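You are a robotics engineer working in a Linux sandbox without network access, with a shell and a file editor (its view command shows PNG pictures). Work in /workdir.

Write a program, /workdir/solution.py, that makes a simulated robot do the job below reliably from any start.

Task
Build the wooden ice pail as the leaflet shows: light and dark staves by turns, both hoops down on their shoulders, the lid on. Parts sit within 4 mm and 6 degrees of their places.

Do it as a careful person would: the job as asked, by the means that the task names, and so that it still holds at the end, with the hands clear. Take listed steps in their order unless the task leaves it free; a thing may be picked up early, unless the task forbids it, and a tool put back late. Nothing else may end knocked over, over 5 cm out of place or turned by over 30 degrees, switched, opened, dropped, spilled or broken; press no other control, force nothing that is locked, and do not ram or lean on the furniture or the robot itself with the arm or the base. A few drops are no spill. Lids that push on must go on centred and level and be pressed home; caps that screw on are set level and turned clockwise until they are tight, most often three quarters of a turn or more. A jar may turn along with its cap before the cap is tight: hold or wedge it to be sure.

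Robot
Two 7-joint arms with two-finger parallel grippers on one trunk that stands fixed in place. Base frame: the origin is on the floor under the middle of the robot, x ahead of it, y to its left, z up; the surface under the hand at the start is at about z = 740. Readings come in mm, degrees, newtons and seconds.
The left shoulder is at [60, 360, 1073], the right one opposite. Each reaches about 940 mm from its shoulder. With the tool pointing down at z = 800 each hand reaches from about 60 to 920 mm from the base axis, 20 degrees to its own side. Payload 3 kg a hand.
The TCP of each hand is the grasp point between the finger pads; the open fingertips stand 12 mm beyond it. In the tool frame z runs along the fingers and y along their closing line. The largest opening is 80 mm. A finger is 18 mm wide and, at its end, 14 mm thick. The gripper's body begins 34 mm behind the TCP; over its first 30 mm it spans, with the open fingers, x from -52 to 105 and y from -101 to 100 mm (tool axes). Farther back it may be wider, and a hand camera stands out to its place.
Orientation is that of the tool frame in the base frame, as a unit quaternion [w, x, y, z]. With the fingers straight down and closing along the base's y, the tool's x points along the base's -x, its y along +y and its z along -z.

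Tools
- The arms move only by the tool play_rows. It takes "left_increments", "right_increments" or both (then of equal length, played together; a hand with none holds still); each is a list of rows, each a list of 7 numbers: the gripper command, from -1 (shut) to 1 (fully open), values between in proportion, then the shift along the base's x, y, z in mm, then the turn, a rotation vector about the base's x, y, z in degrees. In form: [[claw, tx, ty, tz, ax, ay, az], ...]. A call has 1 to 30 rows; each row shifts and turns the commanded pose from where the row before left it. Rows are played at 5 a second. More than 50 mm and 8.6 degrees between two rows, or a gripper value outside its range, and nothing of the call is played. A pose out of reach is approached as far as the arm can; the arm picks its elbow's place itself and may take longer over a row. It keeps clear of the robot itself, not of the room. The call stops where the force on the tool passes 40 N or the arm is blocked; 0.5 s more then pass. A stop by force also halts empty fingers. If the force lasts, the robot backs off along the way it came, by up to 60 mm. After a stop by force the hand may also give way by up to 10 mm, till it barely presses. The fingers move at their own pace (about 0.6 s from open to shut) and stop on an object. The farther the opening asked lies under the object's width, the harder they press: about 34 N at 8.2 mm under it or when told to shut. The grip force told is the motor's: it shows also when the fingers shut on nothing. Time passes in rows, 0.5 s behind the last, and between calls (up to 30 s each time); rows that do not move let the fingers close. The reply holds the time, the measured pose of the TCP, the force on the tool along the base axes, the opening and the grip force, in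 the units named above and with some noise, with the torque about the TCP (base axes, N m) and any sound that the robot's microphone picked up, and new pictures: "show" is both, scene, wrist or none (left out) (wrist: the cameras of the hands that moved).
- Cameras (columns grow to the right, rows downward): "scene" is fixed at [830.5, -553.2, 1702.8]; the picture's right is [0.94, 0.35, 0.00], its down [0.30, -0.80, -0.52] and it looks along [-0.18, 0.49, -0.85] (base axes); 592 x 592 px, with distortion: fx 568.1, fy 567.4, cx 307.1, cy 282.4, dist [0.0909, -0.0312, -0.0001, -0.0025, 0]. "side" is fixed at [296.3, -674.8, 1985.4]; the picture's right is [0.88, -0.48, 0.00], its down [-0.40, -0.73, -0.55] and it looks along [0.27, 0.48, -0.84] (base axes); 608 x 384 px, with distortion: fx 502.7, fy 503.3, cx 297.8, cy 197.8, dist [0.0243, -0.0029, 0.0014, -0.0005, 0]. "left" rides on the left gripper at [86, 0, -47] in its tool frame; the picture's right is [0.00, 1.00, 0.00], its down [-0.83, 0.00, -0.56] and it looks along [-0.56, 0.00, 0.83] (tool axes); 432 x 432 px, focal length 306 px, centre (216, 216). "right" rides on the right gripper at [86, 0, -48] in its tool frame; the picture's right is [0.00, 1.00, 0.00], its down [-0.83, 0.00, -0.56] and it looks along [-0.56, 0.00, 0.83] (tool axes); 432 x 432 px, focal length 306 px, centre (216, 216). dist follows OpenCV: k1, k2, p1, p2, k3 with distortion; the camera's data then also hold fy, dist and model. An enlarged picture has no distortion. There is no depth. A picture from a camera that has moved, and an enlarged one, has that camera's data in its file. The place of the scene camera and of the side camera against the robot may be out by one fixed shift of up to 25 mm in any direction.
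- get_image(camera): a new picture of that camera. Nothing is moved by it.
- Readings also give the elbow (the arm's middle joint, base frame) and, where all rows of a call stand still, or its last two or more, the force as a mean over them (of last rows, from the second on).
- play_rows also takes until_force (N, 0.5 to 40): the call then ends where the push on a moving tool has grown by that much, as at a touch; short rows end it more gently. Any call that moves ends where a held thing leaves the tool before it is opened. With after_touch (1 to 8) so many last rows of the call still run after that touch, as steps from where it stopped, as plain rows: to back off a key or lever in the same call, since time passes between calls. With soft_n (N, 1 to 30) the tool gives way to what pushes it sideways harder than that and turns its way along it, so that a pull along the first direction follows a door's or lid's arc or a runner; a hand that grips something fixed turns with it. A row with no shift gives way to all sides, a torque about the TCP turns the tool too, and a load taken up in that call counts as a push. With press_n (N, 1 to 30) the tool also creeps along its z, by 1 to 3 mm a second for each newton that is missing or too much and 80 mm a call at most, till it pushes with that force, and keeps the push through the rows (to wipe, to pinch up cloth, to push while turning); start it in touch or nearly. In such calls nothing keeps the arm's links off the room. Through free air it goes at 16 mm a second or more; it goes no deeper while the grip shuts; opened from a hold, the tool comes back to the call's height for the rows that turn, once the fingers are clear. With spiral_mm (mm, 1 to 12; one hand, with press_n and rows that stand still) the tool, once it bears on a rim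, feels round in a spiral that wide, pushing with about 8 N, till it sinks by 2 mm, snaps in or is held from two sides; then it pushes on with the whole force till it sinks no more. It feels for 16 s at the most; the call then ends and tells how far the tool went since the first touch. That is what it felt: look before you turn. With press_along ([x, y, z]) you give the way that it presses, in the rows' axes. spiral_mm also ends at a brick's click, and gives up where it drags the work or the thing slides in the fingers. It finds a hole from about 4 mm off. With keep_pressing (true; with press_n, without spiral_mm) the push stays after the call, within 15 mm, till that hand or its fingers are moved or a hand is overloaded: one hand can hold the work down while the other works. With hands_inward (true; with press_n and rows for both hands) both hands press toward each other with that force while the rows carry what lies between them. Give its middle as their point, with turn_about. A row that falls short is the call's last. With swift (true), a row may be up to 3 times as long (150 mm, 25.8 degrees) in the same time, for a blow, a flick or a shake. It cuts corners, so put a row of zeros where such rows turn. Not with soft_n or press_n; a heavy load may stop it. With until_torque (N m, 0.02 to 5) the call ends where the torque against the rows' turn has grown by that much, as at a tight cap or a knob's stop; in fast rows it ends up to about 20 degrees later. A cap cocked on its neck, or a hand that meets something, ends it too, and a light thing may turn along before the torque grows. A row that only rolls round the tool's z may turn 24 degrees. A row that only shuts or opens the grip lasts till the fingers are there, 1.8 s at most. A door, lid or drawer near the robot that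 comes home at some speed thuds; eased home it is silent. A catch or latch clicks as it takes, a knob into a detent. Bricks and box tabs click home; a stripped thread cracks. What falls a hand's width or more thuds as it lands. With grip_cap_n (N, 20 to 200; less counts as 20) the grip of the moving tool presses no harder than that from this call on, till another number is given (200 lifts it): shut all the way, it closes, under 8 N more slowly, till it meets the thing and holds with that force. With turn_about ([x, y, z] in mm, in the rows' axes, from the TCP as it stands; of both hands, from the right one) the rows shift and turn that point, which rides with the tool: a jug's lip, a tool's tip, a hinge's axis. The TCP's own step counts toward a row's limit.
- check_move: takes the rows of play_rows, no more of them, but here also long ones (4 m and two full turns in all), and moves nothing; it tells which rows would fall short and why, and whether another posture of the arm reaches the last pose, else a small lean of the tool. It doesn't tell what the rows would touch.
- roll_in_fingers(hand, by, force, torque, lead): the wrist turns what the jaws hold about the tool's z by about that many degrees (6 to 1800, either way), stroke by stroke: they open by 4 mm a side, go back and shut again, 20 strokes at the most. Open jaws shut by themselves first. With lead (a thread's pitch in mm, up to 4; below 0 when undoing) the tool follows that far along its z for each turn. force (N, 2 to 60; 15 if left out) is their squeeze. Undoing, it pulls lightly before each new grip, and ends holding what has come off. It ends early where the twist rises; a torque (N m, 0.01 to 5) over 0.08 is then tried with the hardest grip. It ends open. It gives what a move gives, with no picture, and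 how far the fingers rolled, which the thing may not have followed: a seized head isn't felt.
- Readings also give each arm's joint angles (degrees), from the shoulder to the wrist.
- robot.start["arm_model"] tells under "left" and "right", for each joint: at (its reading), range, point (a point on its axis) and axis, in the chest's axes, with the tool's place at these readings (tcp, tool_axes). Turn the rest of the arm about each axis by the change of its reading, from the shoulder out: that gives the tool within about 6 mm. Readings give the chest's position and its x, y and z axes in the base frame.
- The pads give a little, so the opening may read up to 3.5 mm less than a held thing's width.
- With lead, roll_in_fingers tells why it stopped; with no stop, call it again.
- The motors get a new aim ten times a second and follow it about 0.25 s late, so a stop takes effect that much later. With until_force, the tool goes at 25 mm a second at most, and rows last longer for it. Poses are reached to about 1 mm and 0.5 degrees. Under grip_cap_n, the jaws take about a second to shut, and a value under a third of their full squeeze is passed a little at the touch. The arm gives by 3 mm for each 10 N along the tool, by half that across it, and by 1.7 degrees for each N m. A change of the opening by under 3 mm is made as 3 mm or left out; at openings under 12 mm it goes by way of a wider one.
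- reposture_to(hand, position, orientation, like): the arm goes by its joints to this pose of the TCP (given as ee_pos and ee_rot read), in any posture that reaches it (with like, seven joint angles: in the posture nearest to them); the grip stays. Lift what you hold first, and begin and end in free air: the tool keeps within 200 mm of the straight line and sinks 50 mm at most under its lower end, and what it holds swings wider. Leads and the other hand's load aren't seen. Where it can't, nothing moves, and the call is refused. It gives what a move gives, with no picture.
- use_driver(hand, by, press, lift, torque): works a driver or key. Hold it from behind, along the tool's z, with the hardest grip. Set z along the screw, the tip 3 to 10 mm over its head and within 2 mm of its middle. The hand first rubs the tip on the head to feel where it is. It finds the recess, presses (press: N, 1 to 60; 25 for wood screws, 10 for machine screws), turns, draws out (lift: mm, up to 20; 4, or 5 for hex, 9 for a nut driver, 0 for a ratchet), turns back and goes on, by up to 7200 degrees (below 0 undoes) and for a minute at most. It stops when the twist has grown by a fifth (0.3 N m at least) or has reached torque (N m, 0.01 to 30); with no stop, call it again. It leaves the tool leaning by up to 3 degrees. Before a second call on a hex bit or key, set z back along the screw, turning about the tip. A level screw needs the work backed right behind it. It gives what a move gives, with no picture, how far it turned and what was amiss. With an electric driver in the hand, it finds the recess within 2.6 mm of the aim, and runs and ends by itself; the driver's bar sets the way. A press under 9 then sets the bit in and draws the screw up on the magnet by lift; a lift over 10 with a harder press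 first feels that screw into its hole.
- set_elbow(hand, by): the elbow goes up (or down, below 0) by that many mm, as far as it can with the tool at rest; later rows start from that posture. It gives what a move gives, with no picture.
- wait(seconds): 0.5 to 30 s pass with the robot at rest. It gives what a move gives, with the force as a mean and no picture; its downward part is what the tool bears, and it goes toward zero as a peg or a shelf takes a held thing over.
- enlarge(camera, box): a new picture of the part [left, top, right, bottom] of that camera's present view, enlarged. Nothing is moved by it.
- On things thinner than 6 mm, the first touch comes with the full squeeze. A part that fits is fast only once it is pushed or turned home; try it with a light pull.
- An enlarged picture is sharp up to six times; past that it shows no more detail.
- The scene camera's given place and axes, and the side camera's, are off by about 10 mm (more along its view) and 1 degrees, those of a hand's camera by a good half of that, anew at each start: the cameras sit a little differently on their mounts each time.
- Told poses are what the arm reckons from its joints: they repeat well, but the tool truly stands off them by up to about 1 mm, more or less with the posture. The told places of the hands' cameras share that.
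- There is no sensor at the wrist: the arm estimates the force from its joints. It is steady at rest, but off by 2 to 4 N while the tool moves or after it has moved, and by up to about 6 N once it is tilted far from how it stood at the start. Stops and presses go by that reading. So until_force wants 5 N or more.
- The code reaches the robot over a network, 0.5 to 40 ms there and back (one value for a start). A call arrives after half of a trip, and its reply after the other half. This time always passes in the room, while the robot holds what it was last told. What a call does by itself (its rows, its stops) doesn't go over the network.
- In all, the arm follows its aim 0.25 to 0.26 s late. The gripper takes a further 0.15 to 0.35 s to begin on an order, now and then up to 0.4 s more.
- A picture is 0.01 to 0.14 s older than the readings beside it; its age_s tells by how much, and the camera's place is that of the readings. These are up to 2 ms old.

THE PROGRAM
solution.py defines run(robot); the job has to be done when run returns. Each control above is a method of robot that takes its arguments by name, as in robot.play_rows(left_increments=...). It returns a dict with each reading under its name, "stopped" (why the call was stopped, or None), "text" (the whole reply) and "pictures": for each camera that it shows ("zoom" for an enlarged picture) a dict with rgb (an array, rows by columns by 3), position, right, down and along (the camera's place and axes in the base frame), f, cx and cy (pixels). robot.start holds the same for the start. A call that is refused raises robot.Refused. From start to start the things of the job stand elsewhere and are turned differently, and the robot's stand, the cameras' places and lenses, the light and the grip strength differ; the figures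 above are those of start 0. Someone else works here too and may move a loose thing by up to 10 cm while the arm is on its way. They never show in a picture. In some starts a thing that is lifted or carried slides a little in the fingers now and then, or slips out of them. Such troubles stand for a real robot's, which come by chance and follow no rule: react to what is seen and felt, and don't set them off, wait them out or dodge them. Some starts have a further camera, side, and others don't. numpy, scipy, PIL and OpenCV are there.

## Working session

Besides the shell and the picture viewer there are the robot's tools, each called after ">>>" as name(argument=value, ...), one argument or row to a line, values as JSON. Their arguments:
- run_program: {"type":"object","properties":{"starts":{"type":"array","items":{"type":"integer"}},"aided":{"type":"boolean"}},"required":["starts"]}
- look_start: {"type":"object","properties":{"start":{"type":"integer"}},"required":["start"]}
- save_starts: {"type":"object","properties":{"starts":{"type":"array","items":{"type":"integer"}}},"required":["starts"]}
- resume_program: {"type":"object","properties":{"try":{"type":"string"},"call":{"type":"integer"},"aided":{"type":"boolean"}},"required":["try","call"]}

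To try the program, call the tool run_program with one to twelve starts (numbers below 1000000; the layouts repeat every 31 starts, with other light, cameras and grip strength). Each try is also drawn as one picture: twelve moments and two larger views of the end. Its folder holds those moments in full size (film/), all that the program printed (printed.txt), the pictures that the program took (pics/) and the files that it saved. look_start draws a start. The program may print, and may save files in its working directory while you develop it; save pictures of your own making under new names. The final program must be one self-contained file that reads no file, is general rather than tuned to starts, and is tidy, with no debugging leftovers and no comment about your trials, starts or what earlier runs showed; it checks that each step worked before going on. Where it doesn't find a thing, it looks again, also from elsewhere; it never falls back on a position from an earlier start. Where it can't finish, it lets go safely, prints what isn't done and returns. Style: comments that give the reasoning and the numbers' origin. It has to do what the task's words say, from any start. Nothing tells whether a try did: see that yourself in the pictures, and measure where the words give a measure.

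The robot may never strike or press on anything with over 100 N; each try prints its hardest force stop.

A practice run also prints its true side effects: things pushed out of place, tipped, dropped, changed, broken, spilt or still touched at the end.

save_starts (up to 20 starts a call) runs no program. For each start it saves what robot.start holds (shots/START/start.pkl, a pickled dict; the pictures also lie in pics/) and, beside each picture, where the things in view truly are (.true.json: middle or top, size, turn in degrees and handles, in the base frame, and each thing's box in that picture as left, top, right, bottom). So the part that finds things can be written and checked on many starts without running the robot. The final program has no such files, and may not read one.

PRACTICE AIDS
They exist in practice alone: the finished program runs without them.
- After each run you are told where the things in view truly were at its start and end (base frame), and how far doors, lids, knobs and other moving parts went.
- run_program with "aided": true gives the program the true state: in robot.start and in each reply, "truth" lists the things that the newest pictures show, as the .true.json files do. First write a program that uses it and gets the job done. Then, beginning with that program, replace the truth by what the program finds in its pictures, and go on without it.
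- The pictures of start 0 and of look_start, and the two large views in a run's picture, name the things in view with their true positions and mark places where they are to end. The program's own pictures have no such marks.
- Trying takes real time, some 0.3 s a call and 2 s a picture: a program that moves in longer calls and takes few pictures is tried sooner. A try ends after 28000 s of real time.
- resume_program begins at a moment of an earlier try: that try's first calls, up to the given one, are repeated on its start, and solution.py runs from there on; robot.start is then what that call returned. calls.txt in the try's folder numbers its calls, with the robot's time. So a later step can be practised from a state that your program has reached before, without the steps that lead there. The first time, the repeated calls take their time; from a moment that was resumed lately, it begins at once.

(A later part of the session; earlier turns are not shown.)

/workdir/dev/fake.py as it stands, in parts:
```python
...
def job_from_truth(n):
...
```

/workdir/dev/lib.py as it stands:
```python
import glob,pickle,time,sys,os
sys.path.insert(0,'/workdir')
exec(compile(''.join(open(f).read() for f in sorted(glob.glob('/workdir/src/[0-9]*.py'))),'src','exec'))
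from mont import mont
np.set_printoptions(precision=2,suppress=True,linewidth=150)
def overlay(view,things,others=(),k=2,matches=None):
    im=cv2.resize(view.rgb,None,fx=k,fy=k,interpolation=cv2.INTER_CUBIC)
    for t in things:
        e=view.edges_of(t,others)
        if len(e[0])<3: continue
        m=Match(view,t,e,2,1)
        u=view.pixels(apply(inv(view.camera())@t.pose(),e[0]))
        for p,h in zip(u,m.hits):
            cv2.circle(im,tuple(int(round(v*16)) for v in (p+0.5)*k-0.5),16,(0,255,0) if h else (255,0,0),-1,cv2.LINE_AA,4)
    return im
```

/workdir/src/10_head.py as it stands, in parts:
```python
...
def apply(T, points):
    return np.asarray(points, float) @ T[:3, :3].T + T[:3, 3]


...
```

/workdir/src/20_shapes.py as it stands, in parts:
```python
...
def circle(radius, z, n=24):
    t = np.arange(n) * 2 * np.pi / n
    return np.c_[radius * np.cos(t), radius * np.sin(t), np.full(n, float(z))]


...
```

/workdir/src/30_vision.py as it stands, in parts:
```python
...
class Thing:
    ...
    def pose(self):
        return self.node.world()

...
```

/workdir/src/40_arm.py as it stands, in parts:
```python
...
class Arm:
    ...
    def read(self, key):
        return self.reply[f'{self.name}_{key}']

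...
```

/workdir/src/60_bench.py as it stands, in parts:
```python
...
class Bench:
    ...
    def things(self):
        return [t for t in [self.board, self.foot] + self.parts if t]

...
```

```bash
cd /workdir && ls runs | tail -20; for r in runs/020_*; do echo == $r; grep -E "SETBACK|draw to|DROPPED" $r/log.txt | cut -c1-150 | head -40; done
```

```text
018_start14
018_start2
018_start22
018_start28
019_start10
019_start11
019_start12
019_start14
019_start18
019_start21
019_start28
019_start30
020_start11
020_start12
020_start14
020_start22
020_start25
020_start28
020_start4
020_start9
== runs/020_start11
[  58 t 103.3]    DROPPED light stave near [667.12 -25.33 987.65]
[  58 t 103.3]    SETBACK in carry dropped on purpose []
[ 114 t 184.1]  draw to -34.94118825574025 [715.63 -40.7  748.71   0.04   0.16  15.06] from [768.09 -77.35 748.54   0.02   0.17   0.06]
[ 247 t 381.2]   SETBACK in add the dark stave does not go in []
[ 291 t 454.6]    DROPPED dark stave near [660.06  -8.63 986.44]
[ 291 t 454.6]    SETBACK in carry dropped on purpose []
[ 328 t 514.8]    DROPPED dark stave near [ 630.26 -237.1   993.89]
[ 328 t 514.8]    SETBACK in carry dropped on purpose []
[ 365 t 574.3]    DROPPED dark stave near [660.65  -8.41 985.75]
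[ 365 t 574.3]    SETBACK in carry dropped on purpose []
[ 402 t 633.6]    DROPPED dark stave near [ 640.12 -262.55  994.37]
[ 402 t 633.6]    SETBACK in carry dropped on purpose []
== runs/020_start12
[  57 t 102.6]    DROPPED light stave near [615.27  77.35 986.68]
[  57 t 102.6]    SETBACK in carry dropped on purpose []
[  94 t 154.6]    DROPPED light stave near [614.67 160.77 877.36]
[  94 t 154.6]    SETBACK in carry dropped on purpose []
[ 133 t 211.0]    DROPPED light stave near [674.88 114.18 985.4 ]
[ 133 t 211.0]    SETBACK in carry dropped on purpose []
[ 170 t 266.5]    DROPPED light stave near [650.45 224.06 986.18]
[ 170 t 266.5]    SETBACK in carry dropped on purpose []
[ 206 t 318.0]    DROPPED dark stave near [ 616.47 -133.23  915.11]
[ 206 t 318.0]    SETBACK in carry dropped on purpose []
[ 242 t 370.8]    DROPPED dark stave near [ 616.67 -216.2   961.57]
[ 242 t 370.8]    SETBACK in carry dropped on purpose []
[ 298 t 451.5]  draw to 5.030014443529887 [752.33 -24.35 749.22  -0.07   0.08  25.03] from [800.15 -20.14 749.16  -0.09   0.06  -4.97]
[ 339 t 513.8]    DROPPED dark stave near [ 617.31 -382.13  987.7 ]
[ 339 t 513.8]    SETBACK in carry dropped on purpose []
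== runs/020_start14
[  58 t 106.2]    DROPPED light stave near [737.11 107.28 985.37]
[  58 t 106.2]    SETBACK in carry dropped on purpose []
[  95 t 162.0]    DROPPED light stave near [696.08 240.28 984.74]
[  95 t 162.0]    SETBACK in carry dropped on purpose []
[ 131 t 215.8]    DROPPED light stave near [687.86 355.12 961.05]
[ 131 t 215.8]    SETBACK in carry dropped on purpose []
[ 168 t 272.3]    DROPPED light stave near [749.66 115.45 985.38]
[ 168 t 272.3]    SETBACK in carry dropped on purpose []
[ 225 t 365.8]   SETBACK in add the dark stave does not go in []
[ 289 t 471.6]   SETBACK in add the dark stave does not go in []
[ 332 t 537.6]    DROPPED dark stave near [670.84 -18.95 892.97]
[ 332 t 537.6]    SETBACK in carry dropped on purpose []
[ 370 t 594.1]    DROPPED dark stave near [696.11 -41.83 985.55]
[ 370 t 594.1]    SETBACK in carry dropped on purpose []
[ 408 t 652.6]    DROPPED dark stave near [751.96  68.54 987.16]
[ 408 t 652.6]    SETBACK in carry dropped on purpose []
[ 444 t 704.4]    DROPPED dark stave near [ 656.87 -270.15  893.62]
[ 444 t 704.4]    SETBACK in carry dropped on purpose []
== runs/020_start22
[  78 t 130.6]  draw to 10.621743284156912 [709.81 -41.13 748.68  -0.07   0.01  10.62] from [819.89 -20.49 748.65  -0.06   0.02  30.62]
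[ 157 t 247.4]    DROPPED light stave near [655.35 107.54 995.37]
[ 157 t 247.4]    SETBACK in carry dropped on purpose []
[ 195 t 306.3]    DROPPED light stave near [ 723.5  -100.64  996.55]
[ 195 t 306.3]    SETBACK in carry dropped on purpose []
[ 231 t 363.3]    DROPPED dark stave near [ 615.39 -129.63  987.06]
[ 231 t 363.3]    SETBACK in carry dropped on purpose []
[ 302 t 467.6]    DROPPED dark stave near [678.23 -90.04 993.41]
[ 302 t 467.6]    SETBACK in carry dropped on purpose []
[ 339 t 526.5]    DROPPED dark stave near [ 655.25 -198.5   993.62]
[ 339 t 526.5]    SETBACK in carry dropped on purpose []
== runs/020_start25
[  58 t 103.7]    DROPPED light stave near [640.   159.49 984.58]
[  58 t 103.7]    SETBACK in carry dropped on purpose []
[  95 t 159.2]    DROPPED light stave near [635.39 238.93 984.92]
[  95 t 159.2]    SETBACK in carry dropped on purpose []
[ 132 t 215.0]    DROPPED light stave near [700.58  95.01 986.21]
[ 132 t 215.0]    SETBACK in carry dropped on purpose []
[ 188 t 296.1]  draw to 24.875852075458226 [711.03  45.07 748.88   0.     0.06  29.88] from [769.09  71.99 748.81  -0.01   0.06  -0.12]
[ 235 t 363.6]    DROPPED dark stave near [647.78  41.95 993.49]
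[ 235 t 363.6]    SETBACK in carry dropped on purpose []
[ 272 t 419.9]    DROPPED dark stave near [640.7 -23.1 994.1]
[ 272 t 419.9]    SETBACK in carry dropped on purpose []
[ 309 t 474.9]    DROPPED dark stave near [ 628.98 -177.04  994.67]
[ 309 t 474.9]    SETBACK in carry dropped on purpose []
[ 362 t 545.3]   SETBACK in add the dark stave does not go in []
[ 405 t 614.2]    DROPPED dark stave near [ 627.28 -284.47  980.87]
[ 405 t 614.2]    SETBACK in carry dropped on purpose []
== runs/020_start28
[  82 t 145.4]    DROPPED light stave near [696.34  51.13 987.  ]
[  82 t 145.4]    SETBACK in carry dropped on purpose []
[ 120 t 200.4]    DROPPED light stave near [730.18  34.85 988.03]
[ 120 t 200.4]    SETBACK in carry dropped on purpose []
[ 158 t 255.5]    DROPPED light stave near [687.08 208.47 986.17]
[ 158 t 255.5]    SETBACK in carry dropped on purpose []
[ 194 t 307.0]    DROPPED light stave near [677.32 325.73 879.41]
[ 194 t 307.0]    SETBACK in carry dropped on purpose []
[ 232 t 362.0]    DROPPED dark stave near [ 696.2  -106.23  986.26]
[ 232 t 362.0]    SETBACK in carry dropped on purpose []
[ 289 t 442.2]  draw to 14.573371747102234 [755.17 -45.03 748.59   0.03   0.07  19.57] from [817.11 -28.93 748.51   0.01   0.08  -0.43]
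[ 305 t 470.3]    SETBACK in measure the dark stave has slipped out []
[ 338 t 524.9]    SETBACK in take the dark stave is not where it was []
[ 366 t 566.4]    SETBACK in take the dark stave is not where it was []
[ 394 t 607.3]    SETBACK in take the dark stave is not where it was []
[ 422 t 647.6]    SETBACK in take the dark stave is not where it was []
[ 450 t 688.5]    SETBACK in take the dark stave is not where it was []
[ 478 t 729.2]    SETBACK in take the dark stave is not where it was []
[ 506 t 770.2]    SETBACK in take the dark stave is not where it was []
[ 534 t 810.6]    SETBACK in take the dark stave is not where it was []
== runs/020_start4
[  57 t 102.3]    DROPPED light stave near [626.44  25.32 963.07]
[  57 t 102.3]    SETBACK in carry dropped on purpose []
[  93 t 155.8]    DROPPED light stave near [630.16 108.22 940.4 ]
[  93 t 155.8]    SETBACK in carry dropped on purpose []
[ 130 t 213.0]    DROPPED light stave near [699.75 -70.14 990.04]
[ 130 t 213.0]    SETBACK in carry dropped on purpose []
[ 186 t 296.4]  draw to -2.7235270692024574 [762.3  -86.06 748.46   0.14   0.14  12.28] from [762.3  -86.06 748.46   0.12   0.16  -2.72]
[ 228 t 355.4]    DROPPED dark stave near [711.05 -51.4  985.29]
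[ 228 t 355.4]    SETBACK in carry dropped on purpose []
[ 279 t 424.0]   SETBACK in add the dark stave does not go in []
[ 313 t 476.6]    SETBACK in take the dark stave is not where it was []
[ 341 t 519.9]    SETBACK in take the dark stave is not where it was []
[ 369 t 562.2]    SETBACK in take the dark stave is not where it was []
[ 397 t 604.0]    SETBACK in take the dark stave is not where it was []
[ 425 t 644.8]    SETBACK in take the dark stave is not where it was []
[ 453 t 686.5]    SETBACK in take the dark stave is not where it was []
[ 481 t 728.2]    SETBACK in take the dark stave is not where it was []
[ 509 t 769.2]    SETBACK in take the dark stave is not where it was []
[ 537 t 810.1]    SETBACK in take the dark stave is not where it was []
== runs/020_start9
[  58 t 105.5]    DROPPED light stave near [685.51  46.33 985.9 ]
[  58 t 105.5]    SETBACK in carry dropped on purpose []
[  95 t 162.1]    DROPPED light stave near [632.94 197.92 983.9 ]
[  95 t 162.1]    SETBACK in carry dropped on purpose []
[ 132 t 218.9]    DROPPED light stave near [685.15  87.85 985.35]
[ 132 t 218.9]    SETBACK in carry dropped on purpose []
[ 197 t 314.1]   SETBACK in add the light stave does not go in []
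[ 269 t 423.9]   SETBACK in add the light stave does not go in []
[ 313 t 494.4]    DROPPED light stave near [639.75 339.72 985.71]
[ 313 t 494.4]    SETBACK in carry dropped on purpose []
[ 394 t 617.6]   SETBACK in add the dark stave does not go in []
[ 428 t 668.4]    SETBACK in take the dark stave is not where it was []
[ 456 t 709.5]    SETBACK in take the dark stave is not where it was []
[ 484 t 751.1]    SETBACK in take the dark stave is not where it was []
[ 512 t 791.8]    SETBACK in take the dark stave is not where it was []
[ 540 t 833.2]    SETBACK in take the dark stave is not where it was []
[ 568 t 874.0]    SETBACK in take the dark stave is not where it was []
[ 596 t 914.7]    SETBACK in take the dark stave is not where it was []
[ 624 t 955.7]    SETBACK in take the dark stave is not where it was []
[ 652 t 996.8]    SETBACK in take the dark stave is not where it was []
```

```bash
cd /workdir && awk '/\[ 19[0-9] /,/\[ 250 /' runs/020_start11/log.txt | cut -c1-260 | head -40; echo; awk '/\[ 16[8-9] /,/\[ 226 /' runs/020_start14/log.txt | cut -c1-260 | tail -24; echo;  awk '/\[ 13[0-9] /,/\[ 198 /' runs/020_start9/log.txt | cut -c1-260 | tail -22
```

```text
[ 195 t 311.2]    meas True off [  4.38  -0.93 125.77  -0.35   0.81   0.75] inhand [-0.08 -0.1  -0.49 -0.66 -0.17 -0.11] foot [713.86 -39.71 749.05  14.21] [0.86, 0.88, 0.82, 0.82] F [0.7, 0.3, 1.2]
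[ 199 t 319.1]    meas False off [ 4.92 -0.02 24.8  -0.23  0.31  0.1 ] inhand [-0.08 -0.1  -0.49 -0.66 -0.17 -0.11] foot [713.76 -40.07 749.12  14.33] [0.86] F [0.8, 0.2, 1.3]
[ 204 t 326.9]    STOP  row 8 (left hand): the force on the tool changed by as much as w [-0.2, 1.4, 2.5] [727.2, -94.3, 862.3] w 7.6 []
[ 204 t 326.9]   lower True off [ 0.   -0.28  0.18  0.11 -0.11  0.31] F [-0.2, 1.4, 2.5] [0.01, 0.0, 0.09]
[ 212 t 336.8]    PARTS li 0.59/229 li 0.87/142 li 0.79/198
[ 212 t 336.8]   inspect light stave [ 0.04  0.38  0.02 -0.08 -0.23  0.04] foot [713.01 -39.71 748.54  14.47] []
[ 212 t 336.8] === add dark stave
[ 213 t 336.8]  plan dark stave right cost 0.6 slot 135 [668.24 -13.29] yaw 90>59 tilt 0>-0 stretch 506 611 []
[ 217 t 343.8]    look dark stave True [ 630.31 -182.92  749.52   -0.1     0.11 -179.95] [0.89, 0.89]
[ 221 t 348.9]    look dark stave True [ 630.36 -182.8   749.23   -0.19    0.01 -179.93] [0.86, 0.81]
[ 223 t 352.6]   took dark stave w 7.9 f 21.3 inhand [ 0.01 -0.02 -0.44 -0.12 -0.   -0.07] [] F [0.9, 1.3, 2.0]
[ 229 t 359.9]    meas True off [  6.79   0.74 125.48   0.13   0.07   0.36] inhand [ 0.51 -0.01 -0.58 -0.1   0.07 -0.12] foot [713.79 -39.78 749.04  14.42] [0.86, 0.63, 0.83, 0.83] F [-0.8, 0.7, -0.9]
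[ 231 t 363.9]    STOP  row 8 (right hand): the force on the tool changed by as much as  [-0.1, 4.3, 1.9] [661.5, -7.8, 959.7] w 7.9 []
[ 231 t 363.9]   lower False off [  5.65  -0.36 100.19  -0.01  -0.16   0.04] F [-0.1, 4.3, 1.9] [-0.24, 0.06, 0.13]
[ 236 t 367.3]    meas True off [  7.05   0.3  125.34   0.17  -0.23  -0.04] inhand [ 0.45 -0.01 -0.62 -0.12  0.24 -0.12] foot [713.8  -40.   749.07  14.51] [0.86, 0.62, 0.84, 0.85] F [-0.6, 3.6, 1.2]
[ 238 t 371.3]    STOP  row 7 (right hand): the force on the tool changed by as much as  [-0.2, 2.4, 2.0] [660.3, -8.4, 959.4] w 7.9 []
[ 238 t 371.3]   lower False off [ 6.52  0.77 99.9   0.14 -0.19 -0.06] F [-0.2, 2.4, 2.0] [-0.22, 0.02, 0.1]
[ 243 t 374.7]    meas True off [  5.35  -0.28 125.33  -0.08   0.48   0.03] inhand [ 0.59 -0.   -0.86 -0.07  0.25 -0.12] foot [713.8  -39.77 749.22  14.44] [0.87, 0.63, 0.84, 0.84] F [-1.1, 0.3, 0.2]
[ 245 t 378.8]    STOP  row 8 (right hand): the force on the tool changed by as much as  [-0.7, 1.1, 1.8] [661.4, -7.5, 959.6] w 7.9 []
[ 245 t 378.8]   lower False off [  5.61  -0.97 100.21  -0.27  -0.01   0.02] F [-0.7, 1.1, 1.8] [-0.16, 0.05, 0.08]
[ 247 t 381.2]   SETBACK in add the dark stave does not go in []
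[ 258 t 399.8] hands free
[ 276 t 423.1] === add dark stave
[ 277 t 423.1]  plan dark stave right cost 0.6 slot 135 [668.96 -13.  ] yaw 90>59 tilt 0>0 stretch 505 611 []
[ 281 t 438.0]    look dark stave True [ 630.28 -184.51  749.63   -0.06    0.16 -179.92] [0.79, 0.79, 0.36, 0.89, 0.89]
[ 285 t 443.1]    look dark stave True [ 630.21 -184.59  749.68   -0.1     0.14 -179.97] [0.87, 0.82]
[ 287 t 446.7]   took dark stave w 7.8 f 21.1 inhand [-0.65  0.02  0.51 -0.06 -0.25  0.37] [] F [-0.3, 1.5, 2.3]
[ 291 t 454.6]    DROPPED dark stave near [660.06  -8.63 986.44]
[ 291 t 454.6]    SETBACK in carry dropped on purpose []
[ 295 t 460.0] hands free
[ 313 t 484.8] === add dark stave
[ 314 t 484.8]  plan dark stave right cost 0.6 slot 135 [668.97 -12.96] yaw 90>59 tilt 0>0 stretch 487 611 []
[ 318 t 499.3]    look dark stave True [ 630.41 -265.57  749.4    -0.12    0.09 -179.93] [0.82, 0.83, 0.83]
[ 322 t 504.4]    look dark stave True [ 630.41 -265.54  749.34   -0.15    0.08 -179.95] [0.83, 0.81]
[ 324 t 508.2]   took dark stave w 7.9 f 20.8 inhand [-0.76  0.17 -0.25 -0.18  0.03  0.11] [] F [-0.3, 3.8, 2.0]
[ 327 t 513.7]    TEXT ['heard: thud']
[ 328 t 514.8]    DROPPED dark stave near [ 630.26 -237.1   993.89]
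[ 328 t 514.8]    SETBACK in carry dropped on purpose []
[ 332 t 519.9] hands free
[ 350 t 543.2] === add dark stave

[ 404 t 644.3]   took dark stave w 7.7 f 23.0 inhand [ 0.24  0.32 -1.09 -0.11  0.25 -0.4 ] [] F [-2.0, 0.3, 0.8]
[ 408 t 652.6]    DROPPED dark stave near [751.96  68.54 987.16]
[ 408 t 652.6]    SETBACK in carry dropped on purpose []
[ 412 t 658.1] hands free
[ 430 t 681.2] === add dark stave
[ 431 t 681.2]  plan dark stave right cost 14.6 slot 180 [766.38  78.97] yaw 87>87 tilt 30>30 stretch 507 690 []
[ 435 t 691.8]    look dark stave True [ 660.89 -269.85  748.17    0.21   -0.12  177.28] [0.63, 0.82, 0.82]
[ 439 t 696.8]    look dark stave True [ 660.76 -270.19  748.48    0.14   -0.12  177.18] [0.79, 0.72]
[ 441 t 700.1]   took dark stave w 8.0 f 22.9 inhand [ 0.37  0.7  -0.53 -0.33 -0.16 -0.25] [] F [-1.3, -1.3, 1.4]
[ 444 t 704.4]    DROPPED dark stave near [ 656.87 -270.15  893.62]
[ 444 t 704.4]    SETBACK in carry dropped on purpose []
[ 449 t 710.0] hands free
[ 467 t 733.1] Traceback (most recent call last):
  File "solution.py", line 1869, in run
    try: _run(r)
         ~~~~^^^
  File "solution.py", line 1734, in run
    job.build()
    ~~~~~~~~~^^
  File "solution.py", line 1725, in build
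    self.advance(self.to_do()[0])
                 ~~~~~~~~~~~~^^^
IndexError: list index out of range


[ 540 t 833.2]    SETBACK in take the dark stave is not where it was []
[ 545 t 839.3] hands free
[ 563 t 863.2] === add dark stave
[ 564 t 863.2]  plan dark stave right cost 0.0 slot 180 [714.17  18.73] yaw 88>88 tilt 1>-0 stretch 536 665 []
[ 568 t 874.0]    look dark stave False [628.11 -84.25 760.78  -1.24  -0.13 178.48] [0.66, 0.14, 0.14]
[ 568 t 874.0]    SETBACK in take the dark stave is not where it was []
[ 573 t 880.1] hands free
[ 591 t 903.9] === add dark stave
[ 592 t 903.9]  plan dark stave right cost 0.0 slot 180 [714.14  18.55] yaw 88>88 tilt 1>-0 stretch 536 664 []
[ 596 t 914.7]    look dark stave False [628.11 -84.25 760.78  -1.24  -0.13 178.48] [0.66, 0.13, 0.16]
[ 596 t 914.7]    SETBACK in take the dark stave is not where it was []
[ 601 t 920.6] hands free
[ 619 t 944.4] === add dark stave
[ 620 t 944.4]  plan dark stave right cost 0.0 slot 180 [714.16  18.35] yaw 88>88 tilt 1>-0 stretch 536 664 []
[ 624 t 955.7]    look dark stave False [628.11 -84.25 760.78  -1.24  -0.13 178.48] [0.67, 0.13, 0.13]
[ 624 t 955.7]    SETBACK in take the dark stave is not where it was []
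[ 629 t 961.6] hands free
[ 647 t 985.3] === add dark stave
[ 648 t 985.3]  plan dark stave right cost 0.0 slot 180 [714.31  18.62] yaw 88>88 tilt 1>-0 stretch 536 665 []
[ 652 t 996.8]    look dark stave False [628.11 -84.25 760.78  -1.24  -0.13 178.48] [0.67, 0.16, 0.14]
[ 652 t 996.8]    SETBACK in take the dark stave is not where it was []
[ 657 t1003.0] hands free
```

```bash
cd /workdir && python - <<'E'
import re
for r,a,b in (('020_start9',345,430),('020_start4',232,315),('020_start28',262,340)):
    print(r)
    for l in open(f'runs/{r}/log.txt'):
        m=re.match(r'\[\s*(\d+)',l)
        if m and a<=int(m.group(1))<=b: print(l.rstrip()[:250])
E
cat /tmp/t7_?.txt
```

```text
020_start9
[ 346 t 544.3]   took dark stave w 7.5 f 43.1 inhand [ 0.48 -0.67  0.4  -0.07  0.21  0.26] [] F [0.3, 0.1, 0.4]
[ 352 t 551.4]    meas True off [  5.9   -0.04 126.3   -0.06   1.14  -0.05] inhand [ 0.07 -0.16  0.77  1.03  0.2   0.04] foot [766.86  17.78 748.52  -1.25] [0.79, 0.56, 0.83, 0.83, 0.83] F [-1.6, 0.3, 0.1]
[ 356 t 559.2]    meas False off [ 5.74  0.02 24.94  0.11  0.01  0.02] inhand [ 0.07 -0.16  0.77  1.03  0.2   0.04] foot [767.16  18.03 748.45  -1.3 ] [0.9] F [0.1, 0.6, -0.6]
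[ 360 t 565.1]    STOP  row 3 (right hand): the force on the tool changed by as much as  [0.6, 0.3, 0.1] [710.8, 19.5, 870.2] w 7.5 []
[ 360 t 565.1]   lower False off [-0.06  0.42  9.99  0.24  0.13 -0.03] F [0.6, 0.3, 0.1] [-0.08, 0.05, 0.14]
[ 367 t 574.0]    meas True off [  6.63  -1.   125.52  -0.2   -0.19   0.12] inhand [ 0.18 -0.11  0.78  1.14  0.17 -0.04] foot [767.    17.72 748.37  -1.31] [0.81, 0.57, 0.83, 0.83, 0.83] F [-0.5, 0.2, -1.0]
[ 371 t 581.8]    meas False off [ 6.26 -0.61 25.43 -0.21 -0.16  0.07] inhand [ 0.18 -0.11  0.78  1.14  0.17 -0.04] foot [767.21  18.14 748.26  -1.28] [0.9] F [-1.4, -0.1, 0.5]
[ 375 t 587.5]    STOP  row 3 (right hand): the force on the tool changed by as much as  [-0.6, 0.2, -0.5] [711.6, 20.2, 869.9] w 7.5 []
[ 375 t 587.5]   lower False off [-0.21 -0.87  9.83 -0.2  -0.14  0.02] F [-0.6, 0.2, -0.5] [-0.16, 0.08, 0.19]
[ 382 t 596.6]    meas True off [  5.61  -0.07 125.69  -0.05   0.25   0.21] inhand [ 0.37 -0.07  0.68  1.12  0.06 -0.1 ] foot [766.94  17.89 748.3   -1.33] [0.81, 0.57, 0.84, 0.84] F [0.4, 0.2, -0.1]
[ 386 t 604.2]    meas False off [ 5.73 -0.34 25.03 -0.03  0.24  0.17] inhand [ 0.37 -0.07  0.68  1.12  0.06 -0.1 ] foot [767.02  18.05 748.46  -1.3 ] [0.9] F [0.0, 0.6, 0.2]
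[ 390 t 609.9]    STOP  row 3 (right hand): the force on the tool changed by as much as  [-0.3, 0.2, 1.4] [710.8, 19.7, 870.2] w 7.5 []
[ 390 t 609.9]   lower False off [-0.41 -0.15 10.07 -0.14  0.32  0.1 ] F [-0.3, 0.2, 1.4] [0.0, 0.02, 0.22]
[ 394 t 617.6]   SETBACK in add the dark stave does not go in []
[ 399 t 625.5]  STOP  row 6 (right hand): the force on the tool changed by as much as  [0.5, 1.1, 0.7] [622.6, -83.9, 862.4] w 7.5 []
[ 405 t 634.0] hands free
[ 423 t 657.7] === add dark stave
[ 424 t 657.7]  plan dark stave right cost 0.0 slot 180 [714.    18.38] yaw 88>88 tilt 1>-0 stretch 536 664 []
[ 428 t 668.4]    look dark stave False [628.11 -84.25 760.78  -1.24  -0.13 178.48] [0.65, 0.15, 0.13]
[ 428 t 668.4]    SETBACK in take the dark stave is not where it was []
020_start4
[ 232 t 360.9] hands free
[ 250 t 384.8] === add dark stave
[ 251 t 384.8]  plan dark stave right cost 0.6 slot 135 [719.57 -54.97] yaw 87>56 tilt 0>0 stretch 473 637 []
[ 255 t 396.6]    look dark stave True [ 615.95 -267.12  749.74    0.14   -0.47  177.16] [0.61, 0.61, 0.83, 0.83]
[ 259 t 401.8]    look dark stave True [ 615.93 -267.15  749.58    0.19   -0.44  177.14] [0.81, 0.77]
[ 261 t 405.3]   took dark stave w 8.0 f 27.1 inhand [ 0.68  0.58 -0.29  0.04  0.04  0.27] [] F [-0.2, -0.1, 0.6]
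[ 267 t 413.0]    meas True off [  6.3   -1.18 129.92   0.33  -0.09   0.61] inhand [ 0.8   0.84 -0.04 -0.08  0.41  0.06] foot [762.2  -84.88 749.16  11.05] [0.66, 0.44, 0.8, 0.8, 0.78] F [0.1, -1.2, 3.4]
[ 269 t 416.0]    STOP  row 3 (right hand): the force on the tool changed by as much as  [0.6, 0.4, 0.8] [713.3, -49.1, 990.3] w 8.0 []
[ 269 t 416.0]   lower False off [  4.76  -2.15 130.14  -0.18   0.45  -0.07] F [0.6, 0.4, 0.8] [0.09, 0.03, 0.18]
[ 272 t 417.0]    meas True off [  4.94   0.92 130.4    0.45   0.36  -0.25] inhand [ 0.83  0.84 -0.25  0.08  1.1   0.07] foot [762.22 -84.69 749.15  11.17] [0.64, 0.42, 0.8, 0.8, 0.8] F [0.6, 1.5, 1.9]
[ 274 t 419.9]    STOP  row 3 (right hand): the force on the tool changed by as much as  [0.3, 0.6, 0.8] [711.6, -50.8, 990.3] w 8.0 []
[ 274 t 419.9]   lower False off [  5.68   1.29 130.32   0.39   0.17   0.22] F [0.3, 0.6, 0.8] [-0.02, -0.36, 0.02]
[ 277 t 421.0]    meas True off [  7.24   1.59 129.88  -0.2   -0.54   0.27] inhand [ 0.74  0.8   0.17 -0.09  0.93  0.12] foot [762.23 -84.77 749.13  11.04] [0.64, 0.42, 0.77, 0.77, 0.77] F [0.2, 0.7, -0.6]
[ 279 t 424.0]    STOP  row 3 (right hand): the force on the tool changed by as much as  [0.1, 0.1, -0.8] [712.5, -50.3, 989.9] w 8.0 []
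[ 279 t 424.0]   lower False off [  5.69  -0.43 129.52  -0.1   -0.11  -0.21] F [0.1, 0.1, -0.8] [-0.21, 0.07, -0.12]
[ 279 t 424.0]   SETBACK in add the dark stave does not go in []
[ 284 t 432.5]  STOP  row 6 (right hand): the force on the tool changed by as much as  [-1.1, 0.7, 0.3] [612.4, -267.7, 862.5] w 8.0 []
[ 290 t 441.4] hands free
[ 308 t 465.0] === add dark stave
[ 309 t 465.0]  plan dark stave right cost 0.6 slot 135 [719.28 -55.03] yaw 87>56 tilt 1>0 stretch 474 636 []
[ 313 t 476.6]    look dark stave False [ 614.37 -269.78  761.3     1.05    1.06  176.96] [0.61, 0.14, 0.2]
[ 313 t 476.6]    SETBACK in take the dark stave is not where it was []
020_start28
[ 264 t 406.8]    look dark stave True [ 679.48 -215.56  749.15    0.39   -0.05  179.71] [0.82, 0.81]
[ 266 t 410.1]   took dark stave w 7.8 f 19.9 inhand [-0.51  0.32  0.64  0.01  0.17 -0.1 ] [] F [-0.6, 0.1, 2.5]
[ 272 t 417.6]    meas True off [  4.41   0.73 127.93  -0.39   0.53  -0.19] inhand [ 0.86  0.89  0.42  0.36 -0.32  0.09] foot [817.97 -28.49 749.03  -0.29] [0.84, 0.57, 0.74, 0.74, 0.73] F [-0.5, -0.3, 0.5]
[ 276 t 425.1]    meas False off [ 6.3  -0.03 24.81  0.02  0.24 -0.17] inhand [ 0.86  0.89  0.42  0.36 -0.32  0.09] foot [818.27 -28.5  749.15  -0.33] [0.93] F [0.0, 0.6, 0.1]
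[ 281 t 432.7]    STOP  row 8 (right hand): the force on the tool changed by as much as  [-0.7, 0.3, 2.7] [763.2, -28.1, 861.9] w 7.8 []
[ 281 t 432.7]   lower True off [-0.34  0.51  0.1  -0.1   0.23 -0.2 ] F [-0.7, 0.3, 2.7] [-0.1, 0.24, 0.14]
[ 289 t 442.2]    PARTS da 0.69/228
[ 289 t 442.2]   inspect dark stave [-0.45  0.11 -0.2  -0.13 -0.01  0.21] foot [817.11 -28.93 748.51  -0.43] []
[ 289 t 442.2] === add dark stave
[ 289 t 442.2]  draw to 14.573371747102234 [755.17 -45.03 748.59   0.03   0.07  19.57] from [817.11 -28.93 748.51   0.01   0.08  -0.43]
[ 290 t 442.2]   plan dark stave right cost 3.8 slot 180 [765.12 -28.55] yaw 90>90 tilt 15>15 stretch 667 667 []
[ 294 t 449.9]    look dark stave True [766.14 -28.09 759.31   0.38  -0.12 179.6 ] [0.81, 0.81, 0.81]
[ 298 t 455.0]    look dark stave True [766.22 -27.96 758.86   0.53   0.06 179.59] [0.78, 0.75]
[ 300 t 458.3]   took dark stave w 8.0 f 20.3 inhand [-0.2   0.53  0.16  0.4  -0.01  0.23] [] F [-0.7, 0.0, 0.2]
[ 305 t 470.3]    SETBACK in measure the dark stave has slipped out []
[ 309 t 480.6]  STOP  row 8 (right hand): the force on the tool changed by as much as  [-0.2, 1.7, -1.6] [704.3, -64.1, 879.7] w 7.6 []
[ 315 t 489.7] hands free
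[ 333 t 512.8] === add dark stave
[ 334 t 512.8]  plan dark stave right cost 0.9 slot -135 [722.64 -64.86] yaw 110>154 tilt 0>0 stretch 620 636 []
[ 338 t 524.9]    look dark stave False [ 707.46  -62.27  776.68   -0.      0.34 -160.33] [0.35, 0.49, 0.33, 0.41, 0.18, 0.21]
[ 338 t 524.9]    SETBACK in take the dark stave is not where it was []
```

```bash
cd /workdir && grep -l "slipped\|leaves\|left the" runs/*/log.txt; for r in 019_start21 019_start30 019_start10; do echo == $r; grep -E -B3 "SETBACK" runs/$r/log.txt | cut -c1-220 | head -44; grep -E " find .*True" runs/$r/log.txt | tail -4 | cut -c1-200; done; cat /tmp/t7_?.txt
```

```text
runs/015_start0/log.txt
runs/016_start0/log.txt
runs/018_start10/log.txt
runs/018_start14/log.txt
runs/019_start10/log.txt
runs/019_start21/log.txt
runs/019_start30/log.txt
runs/020_start28/log.txt
== 019_start21
[ 180 t 274.7]    look light stave True [ 609.4   360.85  749.18   -0.11   -0.08 -178.83] [0.74, 0.69]
[ 182 t 278.0]   took light stave w 7.9 f 44.8 inhand [-0.24 -0.48 -0.46 -0.15 -0.04  0.36] [] F [2.0, 2.2, -1.2]
[ 184 t 281.4]    STOP  row 7 (left hand): the held thing left the tool; the commanded p [-0.1, 2.5, -2.7] [605.5, 360.8, 975.4] w 0.0 [172.0, 130.9, 1276.9] [-97.2, -48.4, 95.6, 122.9, 31.6, 56.4, 72.8] []
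[ 184 t 281.4]    SETBACK in carry the left arm was stopped on its way: stopped in row 7 (left hand): the held thing left the tool; the commanded pose is now the measured one []
--
[ 215 t 333.5]    look light stave True [ 609.48  360.47  749.1    -0.12   -0.11 -179.14] [0.76, 0.74]
[ 217 t 337.1]   took light stave w 7.9 f 45.6 inhand [-0.37 -0.48  0.22 -0.   -0.02 -0.02] [] F [0.3, 0.1, 1.4]
[ 220 t 344.9]    STOP  row 16 (left hand): the held thing left the tool; the commanded  [2.5, -0.2, -2.1] [694.8, 154.3, 997.1] w 0.0 [190.0, 214.0, 1335.0] [-112.4, -25.9, 128.6, 114.5, 30.2, 29.3, -9.3] ['heard: thud'
[ 220 t 344.9]    SETBACK in carry the left arm was stopped on its way: stopped in row 16 (left hand): the held thing left the tool; the commanded pose is now the measured one []
--
[ 242 t 374.9] black hoop [791.34 339.33 749.    -0.1   -0.15  30.77]
[ 242 t 374.9] === add light stave
[ 242 t 374.9]   plan none light stave
[ 242 t 374.9]   SETBACK in set_aside no way to move the light stave []
--
[ 262 t 413.9] black hoop [791.35 339.28 748.83   0.12  -0.13  30.79]
[ 262 t 413.9] === add light stave
[ 262 t 413.9]   plan none light stave
[ 262 t 413.9]   SETBACK in set_aside no way to move the light stave [0.77, 0.7, 0.75, 0.76, '..', 0.78, 0.75, 0.78, 0.69]
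--
[ 282 t 447.5] black hoop [791.2  339.2  749.09  -0.12  -0.2   30.83]
[ 282 t 447.5] === add light stave
[ 282 t 447.5]   plan none light stave
[ 282 t 447.5]   SETBACK in set_aside no way to move the light stave [0.79, 0.7, 0.74, 0.74, '..', 0.77, 0.76, 0.79, 0.7]
--
[ 302 t 481.6] black hoop [791.3  339.28 749.08   0.04  -0.1   30.77]
[ 302 t 481.6] === add light stave
[ 302 t 481.6]   plan none light stave
[ 302 t 481.6]   SETBACK in set_aside no way to move the light stave [0.77, 0.68, 0.7, 0.73, '..', 0.77, 0.74, 0.78, 0.69]
--
[ 322 t 515.0] black hoop [791.51 339.37 748.87   0.1   -0.13  30.82]
[ 322 t 515.0] === add light stave
[ 322 t 515.0]   plan none light stave
[ 322 t 515.0]   SETBACK in set_aside no way to move the light stave [0.78, 0.7, 0.73, 0.72, '..', 0.76, 0.76, 0.78, 0.69]
--
[ 342 t 548.4] black hoop [791.54 339.32 749.07   0.15  -0.09  30.83]
[ 342 t 548.4] === add light stave
[ 342 t 548.4]   plan none light stave
[ 342 t 548.4]   SETBACK in set_aside no way to move the light stave [0.75, 0.72, 0.77, 0.76, '..', 0.82, 0.77, 0.79, 0.68]
--
[ 362 t 582.3] black hoop [791.5  339.16 748.74  -0.1   -0.12  30.79]
[ 362 t 582.3] === add light stave
[ 362 t 582.3]   plan none light stave
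[ 362 t 582.3]   SETBACK in set_aside no way to move the light stave [0.8, 0.71, 0.74, 0.75, '..', 0.79, 0.78, 0.79, 0.7]
[  41 t  63.2]  find drain plate True [ 709.28 -155.98  751.05    0.18    0.12    0.35] [0.83, 0.32, 0.27, 0.13]
[  41 t  63.2]  find brass hoop True [ 753.64 -324.65  750.18    0.18    0.16  131.28] [0.83, 0.76, 0.76, 0.75, 0.58, 0.53]
[  41 t  63.2]  find black hoop True [791.94 339.54 748.12   0.4   -0.38  30.9 ] [0.69, 0.62, 0.6, 0.59, 0.54, 0.54]
[ 242 t 374.9]  find light stave True [673.14 155.72 751.82  30.36 -77.05  28.6 ] [0.77, 0.51, 0.46, 0.42, 0.35, 0.34]
== 019_start30
[ 249 t 375.3]    look dark stave True [ 678.78 -164.92  749.49   -0.03    0.01 -178.48] [0.72, 0.61]
[ 251 t 378.6]   took dark stave w 7.8 f 31.7 inhand [-0.56 -0.09  0.51 -0.02 -0.17 -0.06] [] F [1.3, -0.3, 1.5]
[ 253 t 382.0]    STOP  row 6 (right hand): the held thing left the tool; the commanded  [1.4, -0.3, -1.1] [674.1, -165.5, 949.1] w 0.0 [270.0, -347.2, 1322.9] [-6.8, 26.5, 27.3, 104.0, -15.0, 53.0, -64.4] []
[ 253 t 382.0]    SETBACK in carry the right arm was stopped on its way: stopped in row 6 (right hand): the held thing left the tool; the commanded pose is now the measured one []
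--
[ 284 t 444.3]    look dark stave True [ 670.08 -155.57  779.12 -145.35    2.71  104.32] [0.68, 0.46, 0.29, 0.38, 0.64]
[ 286 t 448.3]   took dark stave w 47.2 f 30.8 inhand [ 2.    0.29  0.8  -0.06 -0.2   0.06] [] F [2.0, -1.2, 0.0]
[ 290 t 461.0]    STOP  row 4 (left hand): the arm was blocked; the commanded pose is no [2.0, 1.5, -2.2] [731.6, 253.0, 992.3] w 47.2 [262.1, 538.9, 1257.0] [-57.9, 48.9, 67.6, 111.6, 41.2, 30.9, -111.1] []
[ 290 t 461.0]    SETBACK in carry the left arm was stopped on its way: stopped in row 4 (left hand): the arm was blocked; the commanded pose is now the measured one []
--
[ 329 t 542.2]    look dark stave True [ 671.11 -155.57  779.41 -145.18    2.28  103.8 ] [0.73, 0.52, 0.28, 0.36, 0.72]
[ 331 t 546.1]   took dark stave w 47.5 f 30.8 inhand [ 0.11  0.65 -0.05  0.2  -0.21  0.09] [] F [2.1, -1.1, -0.1]
[ 335 t 558.0]    STOP  row 3 (left hand): the arm was blocked (forearm on something out [1.1, 1.3, -1.8] [732.0, 247.2, 990.6] w 47.5 [265.1, 545.9, 1246.8] [-58.5, 51.5, 69.3, 111.6, 33.6, 29.6, -105.9] []
[ 335 t 558.0]    SETBACK in carry the left arm was stopped on its way: stopped in row 3 (left hand): the arm was blocked (forearm on something outside); the commanded pose is now the measured one []
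--
[ 374 t 639.2]    look dark stave True [ 668.12 -153.95  784.2  -148.42    0.66   99.45] [0.58, 0.49, 0.3, 0.34, 0.5]
[ 376 t 643.2]   took dark stave w 47.7 f 30.6 inhand [ 0.03  0.85  0.13 -0.29 -0.1   0.2 ] [] F [0.8, -0.8, 0.0]
[ 380 t 655.9]    STOP  row 4 (left hand): the arm was blocked (forearm on something out [1.4, 2.3, -1.6] [732.9, 254.1, 991.4] w 47.7 [262.9, 536.9, 1257.0] [-57.4, 48.6, 66.8, 111.0, 41.1, 32.0, -110.6] []
[ 380 t 655.9]    SETBACK in carry the left arm was stopped on its way: stopped in row 4 (left hand): the arm was blocked (forearm on something outside); the commanded pose is now the measured one []
--
[ 419 t 737.9]    look dark stave True [ 666.8  -154.76  785.08 -148.6     1.57   98.78] [0.57, 0.57, 0.57, 0.49, 0.3, 0.35, 0.52]
[ 421 t 741.7]   took dark stave w 47.7 f 31.5 inhand [ 1.09  0.73 -0.81  0.03  0.07  0.03] [] F [2.7, -0.8, -0.4]
[ 425 t 754.4]    STOP  row 4 (left hand): the arm was blocked; the commanded pose is no [1.2, 2.2, -2.2] [734.9, 249.6, 991.3] w 47.7 [266.0, 538.2, 1254.1] [-57.1, 49.5, 67.4, 110.9, 40.2, 30.8, -110.5] []
[ 425 t 754.4]    SETBACK in carry the left arm was stopped on its way: stopped in row 4 (left hand): the arm was blocked; the commanded pose is now the measured one []
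--
[ 456 t 807.1]   plan dark stave left cost 75.3 slot -86 [748.62 282.16] yaw -182>-60 tilt 35>75 stretch 590 540 []
[ 460 t 828.3]    look dark stave True [ 666.65 -156.2   783.43 -148.67    3.15   99.95] [0.83, 0.66, 0.77, 0.66, '..', 0.56, 0.31, 0.41, 0.66]
[ 464 t 836.4]    look dark stave True [ 668.4  -156.59  780.36 -146.16    2.7   102.69] [0.64, 0.64, 0.64, 0.53, 0.27, 0.38, 0.6]
[ 468 t 843.5]    SETBACK in take the fingers missed the dark stave []
--
[ 492 t 878.8]   plan dark stave left cost 36.3 slot -86 [748.62 282.16] yaw -178>-60 tilt 34>75 stretch 608 540 []
[ 496 t 899.5]    look dark stave True [ 669.08 -168.02  778.81  145.05    1.81 -105.36] [0.8, 0.65, 0.76, 0.7, '..', 0.65, 0.34, 0.45, 0.77]
[ 500 t 907.6]    look dark stave True [ 669.1  -168.01  778.51  144.92    1.78 -105.39] [0.73, 0.57, 0.3, 0.39, 0.68]
[ 504 t 914.8]    SETBACK in take the fingers missed the dark stave []
--
[ 528 t 949.7]   plan dark stave left cost 34.0 slot -86 [748.62 282.16] yaw -181>-60 tilt 32>75 stretch 586 540 []
[ 532 t 976.9]    look dark stave True [ 668.67 -145.16  778.98 -145.17    1.57  105.16] [0.67, 0.76, 0.76, 0.64, 0.33, 0.43, 0.76]
[ 536 t 984.8]    look dark stave True [ 668.57 -145.1   778.79 -145.4     1.48  104.93] [0.71, 0.55, 0.27, 0.39, 0.67]
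[ 540 t 991.9]    SETBACK in take the fingers missed the dark stave []
--
[ 568 t1054.3]    look dark stave True [ 669.4  -165.22  779.3  -145.82   -0.11  105.29] [0.68, 0.77, 0.77, 0.69, 0.32, 0.45, 0.77]
[ 572 t1062.3]    look dark stave True [ 669.35 -165.23  778.75  145.95   -0.03 -105.33] [0.74, 0.58, 0.29, 0.39, 0.72]
[ 574 t1066.1]    STOP  row 1 (left hand): the force on the tool passed its limit at 40  [0.4, -1.4, 1.2] [570.4, -165.7, 754.5] w 21.8 [316.0, 187.0, 1177.9] [27.6, 57.8, 25.4, 87.4, -84.4, 40.5, -72.9] []
[ 576 t1068.9]    SETBACK in take the fingers missed the dark stave []
[  41 t  63.6]  find black hoop True [840.11 403.08 748.99   0.39  -0.09   6.19] [0.73, 0.65, 0.65, 0.65, 0.31, 0.31]
[ 275 t 410.3]  find dark stave True [ 668.98 -153.97  775.08 -144.42    1.19  106.16] [0.79, 0.65, 0.5, 0.41, 0.4, 0.39]
[ 527 t 949.7]  find dark stave True [ 666.68 -143.76  775.06 -144.66    0.29  106.16] [0.82, 0.68, 0.49, 0.43, 0.42, 0.4]
[ 563 t1027.3]  find dark stave True [ 668.47 -163.67  773.93  143.8     1.49 -107.72] [0.8, 0.62, 0.49, 0.49, 0.44, 0.42]
== 019_start10
[ 388 t 587.5]    look brass hoop True [ 754.15 -400.05  749.45   -0.11   -0.02  123.84] [0.76, 0.77]
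[ 390 t 590.6]   took brass hoop w 15.5 f 37.2 inhand [ 0.25 -0.08  0.04  0.09 -0.28 -0.15] [] F [0.6, 1.3, -0.6]
[ 391 t 592.4]    STOP  row 6 (right hand): the held thing left the tool; the commanded  [1.8, 0.1, -0.7] [713.2, -338.1, 780.6] w 0.0 [332.8, -439.9, 1233.2] [-24.2, 47.4, 28.2, 100.3, -32.5, 40.6, 77.9] []
[ 391 t 592.4]    SETBACK in carry the brass hoop did not come up: stopped in row 6 (right hand): the held thing left the tool; the commanded pose is now the measured one []
--
[ 423 t 672.3]    look brass hoop True [ 753.93 -398.27  749.46   -0.09    0.02  123.36] [0.77, 0.78]
[ 425 t 675.4]   took brass hoop w 15.5 f 37.3 inhand [-0.87  0.02  0.03  0.03  0.03 -0.08] [] F [1.3, 0.4, -0.2]
[ 427 t 679.3]    STOP  row 9 (right hand): the held thing left the tool; the commanded  [1.1, -1.7, -2.0] [712.4, -335.3, 919.2] w 0.0 [283.1, -435.9, 1299.0] [-31.1, 33.9, 37.8, 102.1, -25.6, 52.8, 74.6] ['heard: thud'
[ 427 t 679.3]    SETBACK in carry the right arm was stopped on its way: stopped in row 9 (right hand): the held thing left the tool; the commanded pose is now the measured one []
[  41 t  63.8]  find lid True [ 841.32 -186.08  749.22   -0.15   -0.29   -8.59] [0.81, 0.35, 0.26, 0.25]
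[  41 t  63.8]  find drain plate True [ 714.29 -209.12  750.53    0.11    0.22    2.13] [0.82, 0.32, 0.28, 0.25]
[  41 t  63.8]  find brass hoop True [ 754.22 -400.21  748.62   -0.2    -0.05  124.32] [0.81, 0.75, 0.74, 0.73, 0.59, 0.56]
[  41 t  63.8]  find black hoop True [772.44 357.18 749.35  -0.21  -0.29  73.03] [0.75, 0.68, 0.67, 0.66, 0.48, 0.46]
{'board': 87, 'foot': 206, 'stave': 30, 'black hoop': 80, 'brass hoop': 40, 'liner': 248, 'drain plate': 76, 'lid': 128} 807
0 True err [np.float64(1.3)] lean 0 [0] at 0 [0.86, 0.86, 0.39, 0.37, 0.36, 0.34] 29s
1 True err [np.float64(1.7)] lean 114 [114] at 2 [0.84, 0.73, 0.69, 0.67, 0.67, 0.55] 35s
2 True err [np.float64(1.4)] lean 90 [90] at 0 [0.81, 0.81, 0.79, 0.6, 0.6, 0.6] 28s
3 False err [np.float64(29.3)] lean 0 [6] at 14 [0.53, 0.53, 0.49, 0.49, 0.48, 0.48] 36s
{'board': 87, 'foot': 206, 'stave': 30, 'black hoop': 80, 'brass hoop': 40, 'liner': 248, 'drain plate': 76, 'lid': 128} 807
5 True err [np.float64(1.5)] lean 9 [9] at 3 [0.7, 0.69, 0.49, 0.48, 0.42, 0.4] 25s
6 True err [np.float64(1.0)] lean 0 [0] at 0 [0.74, 0.74, 0.74, 0.73, 0.73, 0.73] 27s
7 True err [np.float64(2.3)] lean 89 [90] at 11 [0.62, 0.61, 0.61, 0.61, 0.61, 0.51] 36s
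8 True err [np.float64(0.8)] lean 1 [0] at 2 [0.71, 0.7, 0.69, 0.6, 0.41, 0.41] 31s
```

```bash
cd /workdir && cat dev/t4.py; cat > /tmp/plot.py <<'E'
exec(open('/workdir/dev/fake.py').read())
def plan_view(s,extra=(),k=0.5):
    B=inv(s.board.pose()); im=np.full((int(520*k),int(1000*k),3),255,np.uint8)
    px=lambda P:np.c_[(500-P[:,1])*k,(260-P[:,0])*k].astype(np.int32)
    col={'board':(200,200,200),'foot':(150,100,50),'light stave':(230,180,90),'dark stave':(90,50,20),'black hoop':(0,0,0),'brass hoop':(200,170,0),'liner':(100,100,220),'drain plate':(100,200,200),'lid':(200,100,100)}
    for t in s.things():
        for c in t.shape.corners[::-1] if t is s.board else t.shape.corners:
            P=px(apply(B@t.pose(),c)); h=cv2.convexHull(P)
            cv2.fillConvexPoly(im,h,col.get(t.name,(255,0,255)) if len(c)>4 else (235,235,235))
    for P,c in extra:
        for p in px(apply(B,P)): cv2.circle(im,tuple(int(v) for v in p),1,c,-1)
    return im
if __name__=='__main__':
    ims=[plan_view(job_from_truth(n)) for n in range(12)]
    im=np.vstack([np.hstack(ims[i:i+3]) for i in range(0,12,3)]); cv2.imwrite('/workdir/v/a.png',im[...,::-1])
E
cp /tmp/plot.py dev/plot.py; python dev/plot.py
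```

```text
exec(open('/workdir/dev/fake.py').read())
def sim(n,seed=None):
    s=job_from_truth(n); out=[]
    if seed is not None:
        rng=np.random.default_rng(seed); p=rng.choice([s.foot]+s.parts[8:])
        for _ in range(200):
            d=rng.uniform(50,100)*direction(rng.uniform(0,360)); T=pose(d)@p.pose()@turned('z',rng.uniform(-10,10))
            c=apply(T,p.shape.cloud)[::7]; o=s.cloud([t for t in s.things() if t is not p])[::3]
            if abs(apply(inv(s.board.pose()),T[:3,3])[:2]/(BOARD_HALF-35)).max()<1 and T[0,3]<900 and min(norm(o[:,:2]-q[:2],axis=1).min() for q in c)>8: p.put(T,LOOSE); out.append(f'[{p.name} {d[:2].round()}]'); break
    for _ in range(30):
        if not s.to_do(): break
        part=s.to_do()[0]
        def aside(p,keep=np.zeros((0,3))):
            pl=s.plan(p,s.free_spots(p,keep))
            if not pl: out.append('NO ASIDE '+p.name); return False
            p.put(s.foot.pose()@pl.place,LOOSE); out.append('<%s %.0f %.0f c%.0f>'%(p.name,*p.middle()[:2],pl.cost)); return True
        b=s.work_place() if part.kind=='stave' else None; places=s.free_seats(part)
        if b:
            if b[2]:
                if aside(b[2][0],b[1]): continue
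                break
            places=[s.handle_seat()]
            if any(np.allclose(p.seat,places[0]) for p in s.pail()[1:]):
                T=b[0][-1]; out.append('(%.0f>%.0f>%.0f %.0f %.0f)'%(heading(s.foot.pose()[:3,0]),heading(b[0][0][:3,0]),heading(T[:3,0]),*T[:2,3])); s.foot.put(T,STANDING); s.drawn=True; continue
        pl=s.plan(part,places,BLOCKER_COST)
        if not pl or pl.blockers:
            if (aside(pl.blockers[0],s.hand_room(pl,120)) if pl else aside(part)): continue
            break
        part.put(pl.place,SEATED,s.foot.node); part.seat=pl.place
        out.append('%.0f'%pl.cost+('' if part.kind=='stave' else pl.arm.name[0])+('@%.0f'%heading(pl.place[:3,0]) if 'hoop' in part.kind else ''))
    return out+['FAIL']*bool(s.to_do())
if __name__=='__main__':
    for n in range(int(sys.argv[1]),31,2): print(n,*sim(n,None if len(sys.argv)<3 else n+100*int(sys.argv[2])),flush=True)
```

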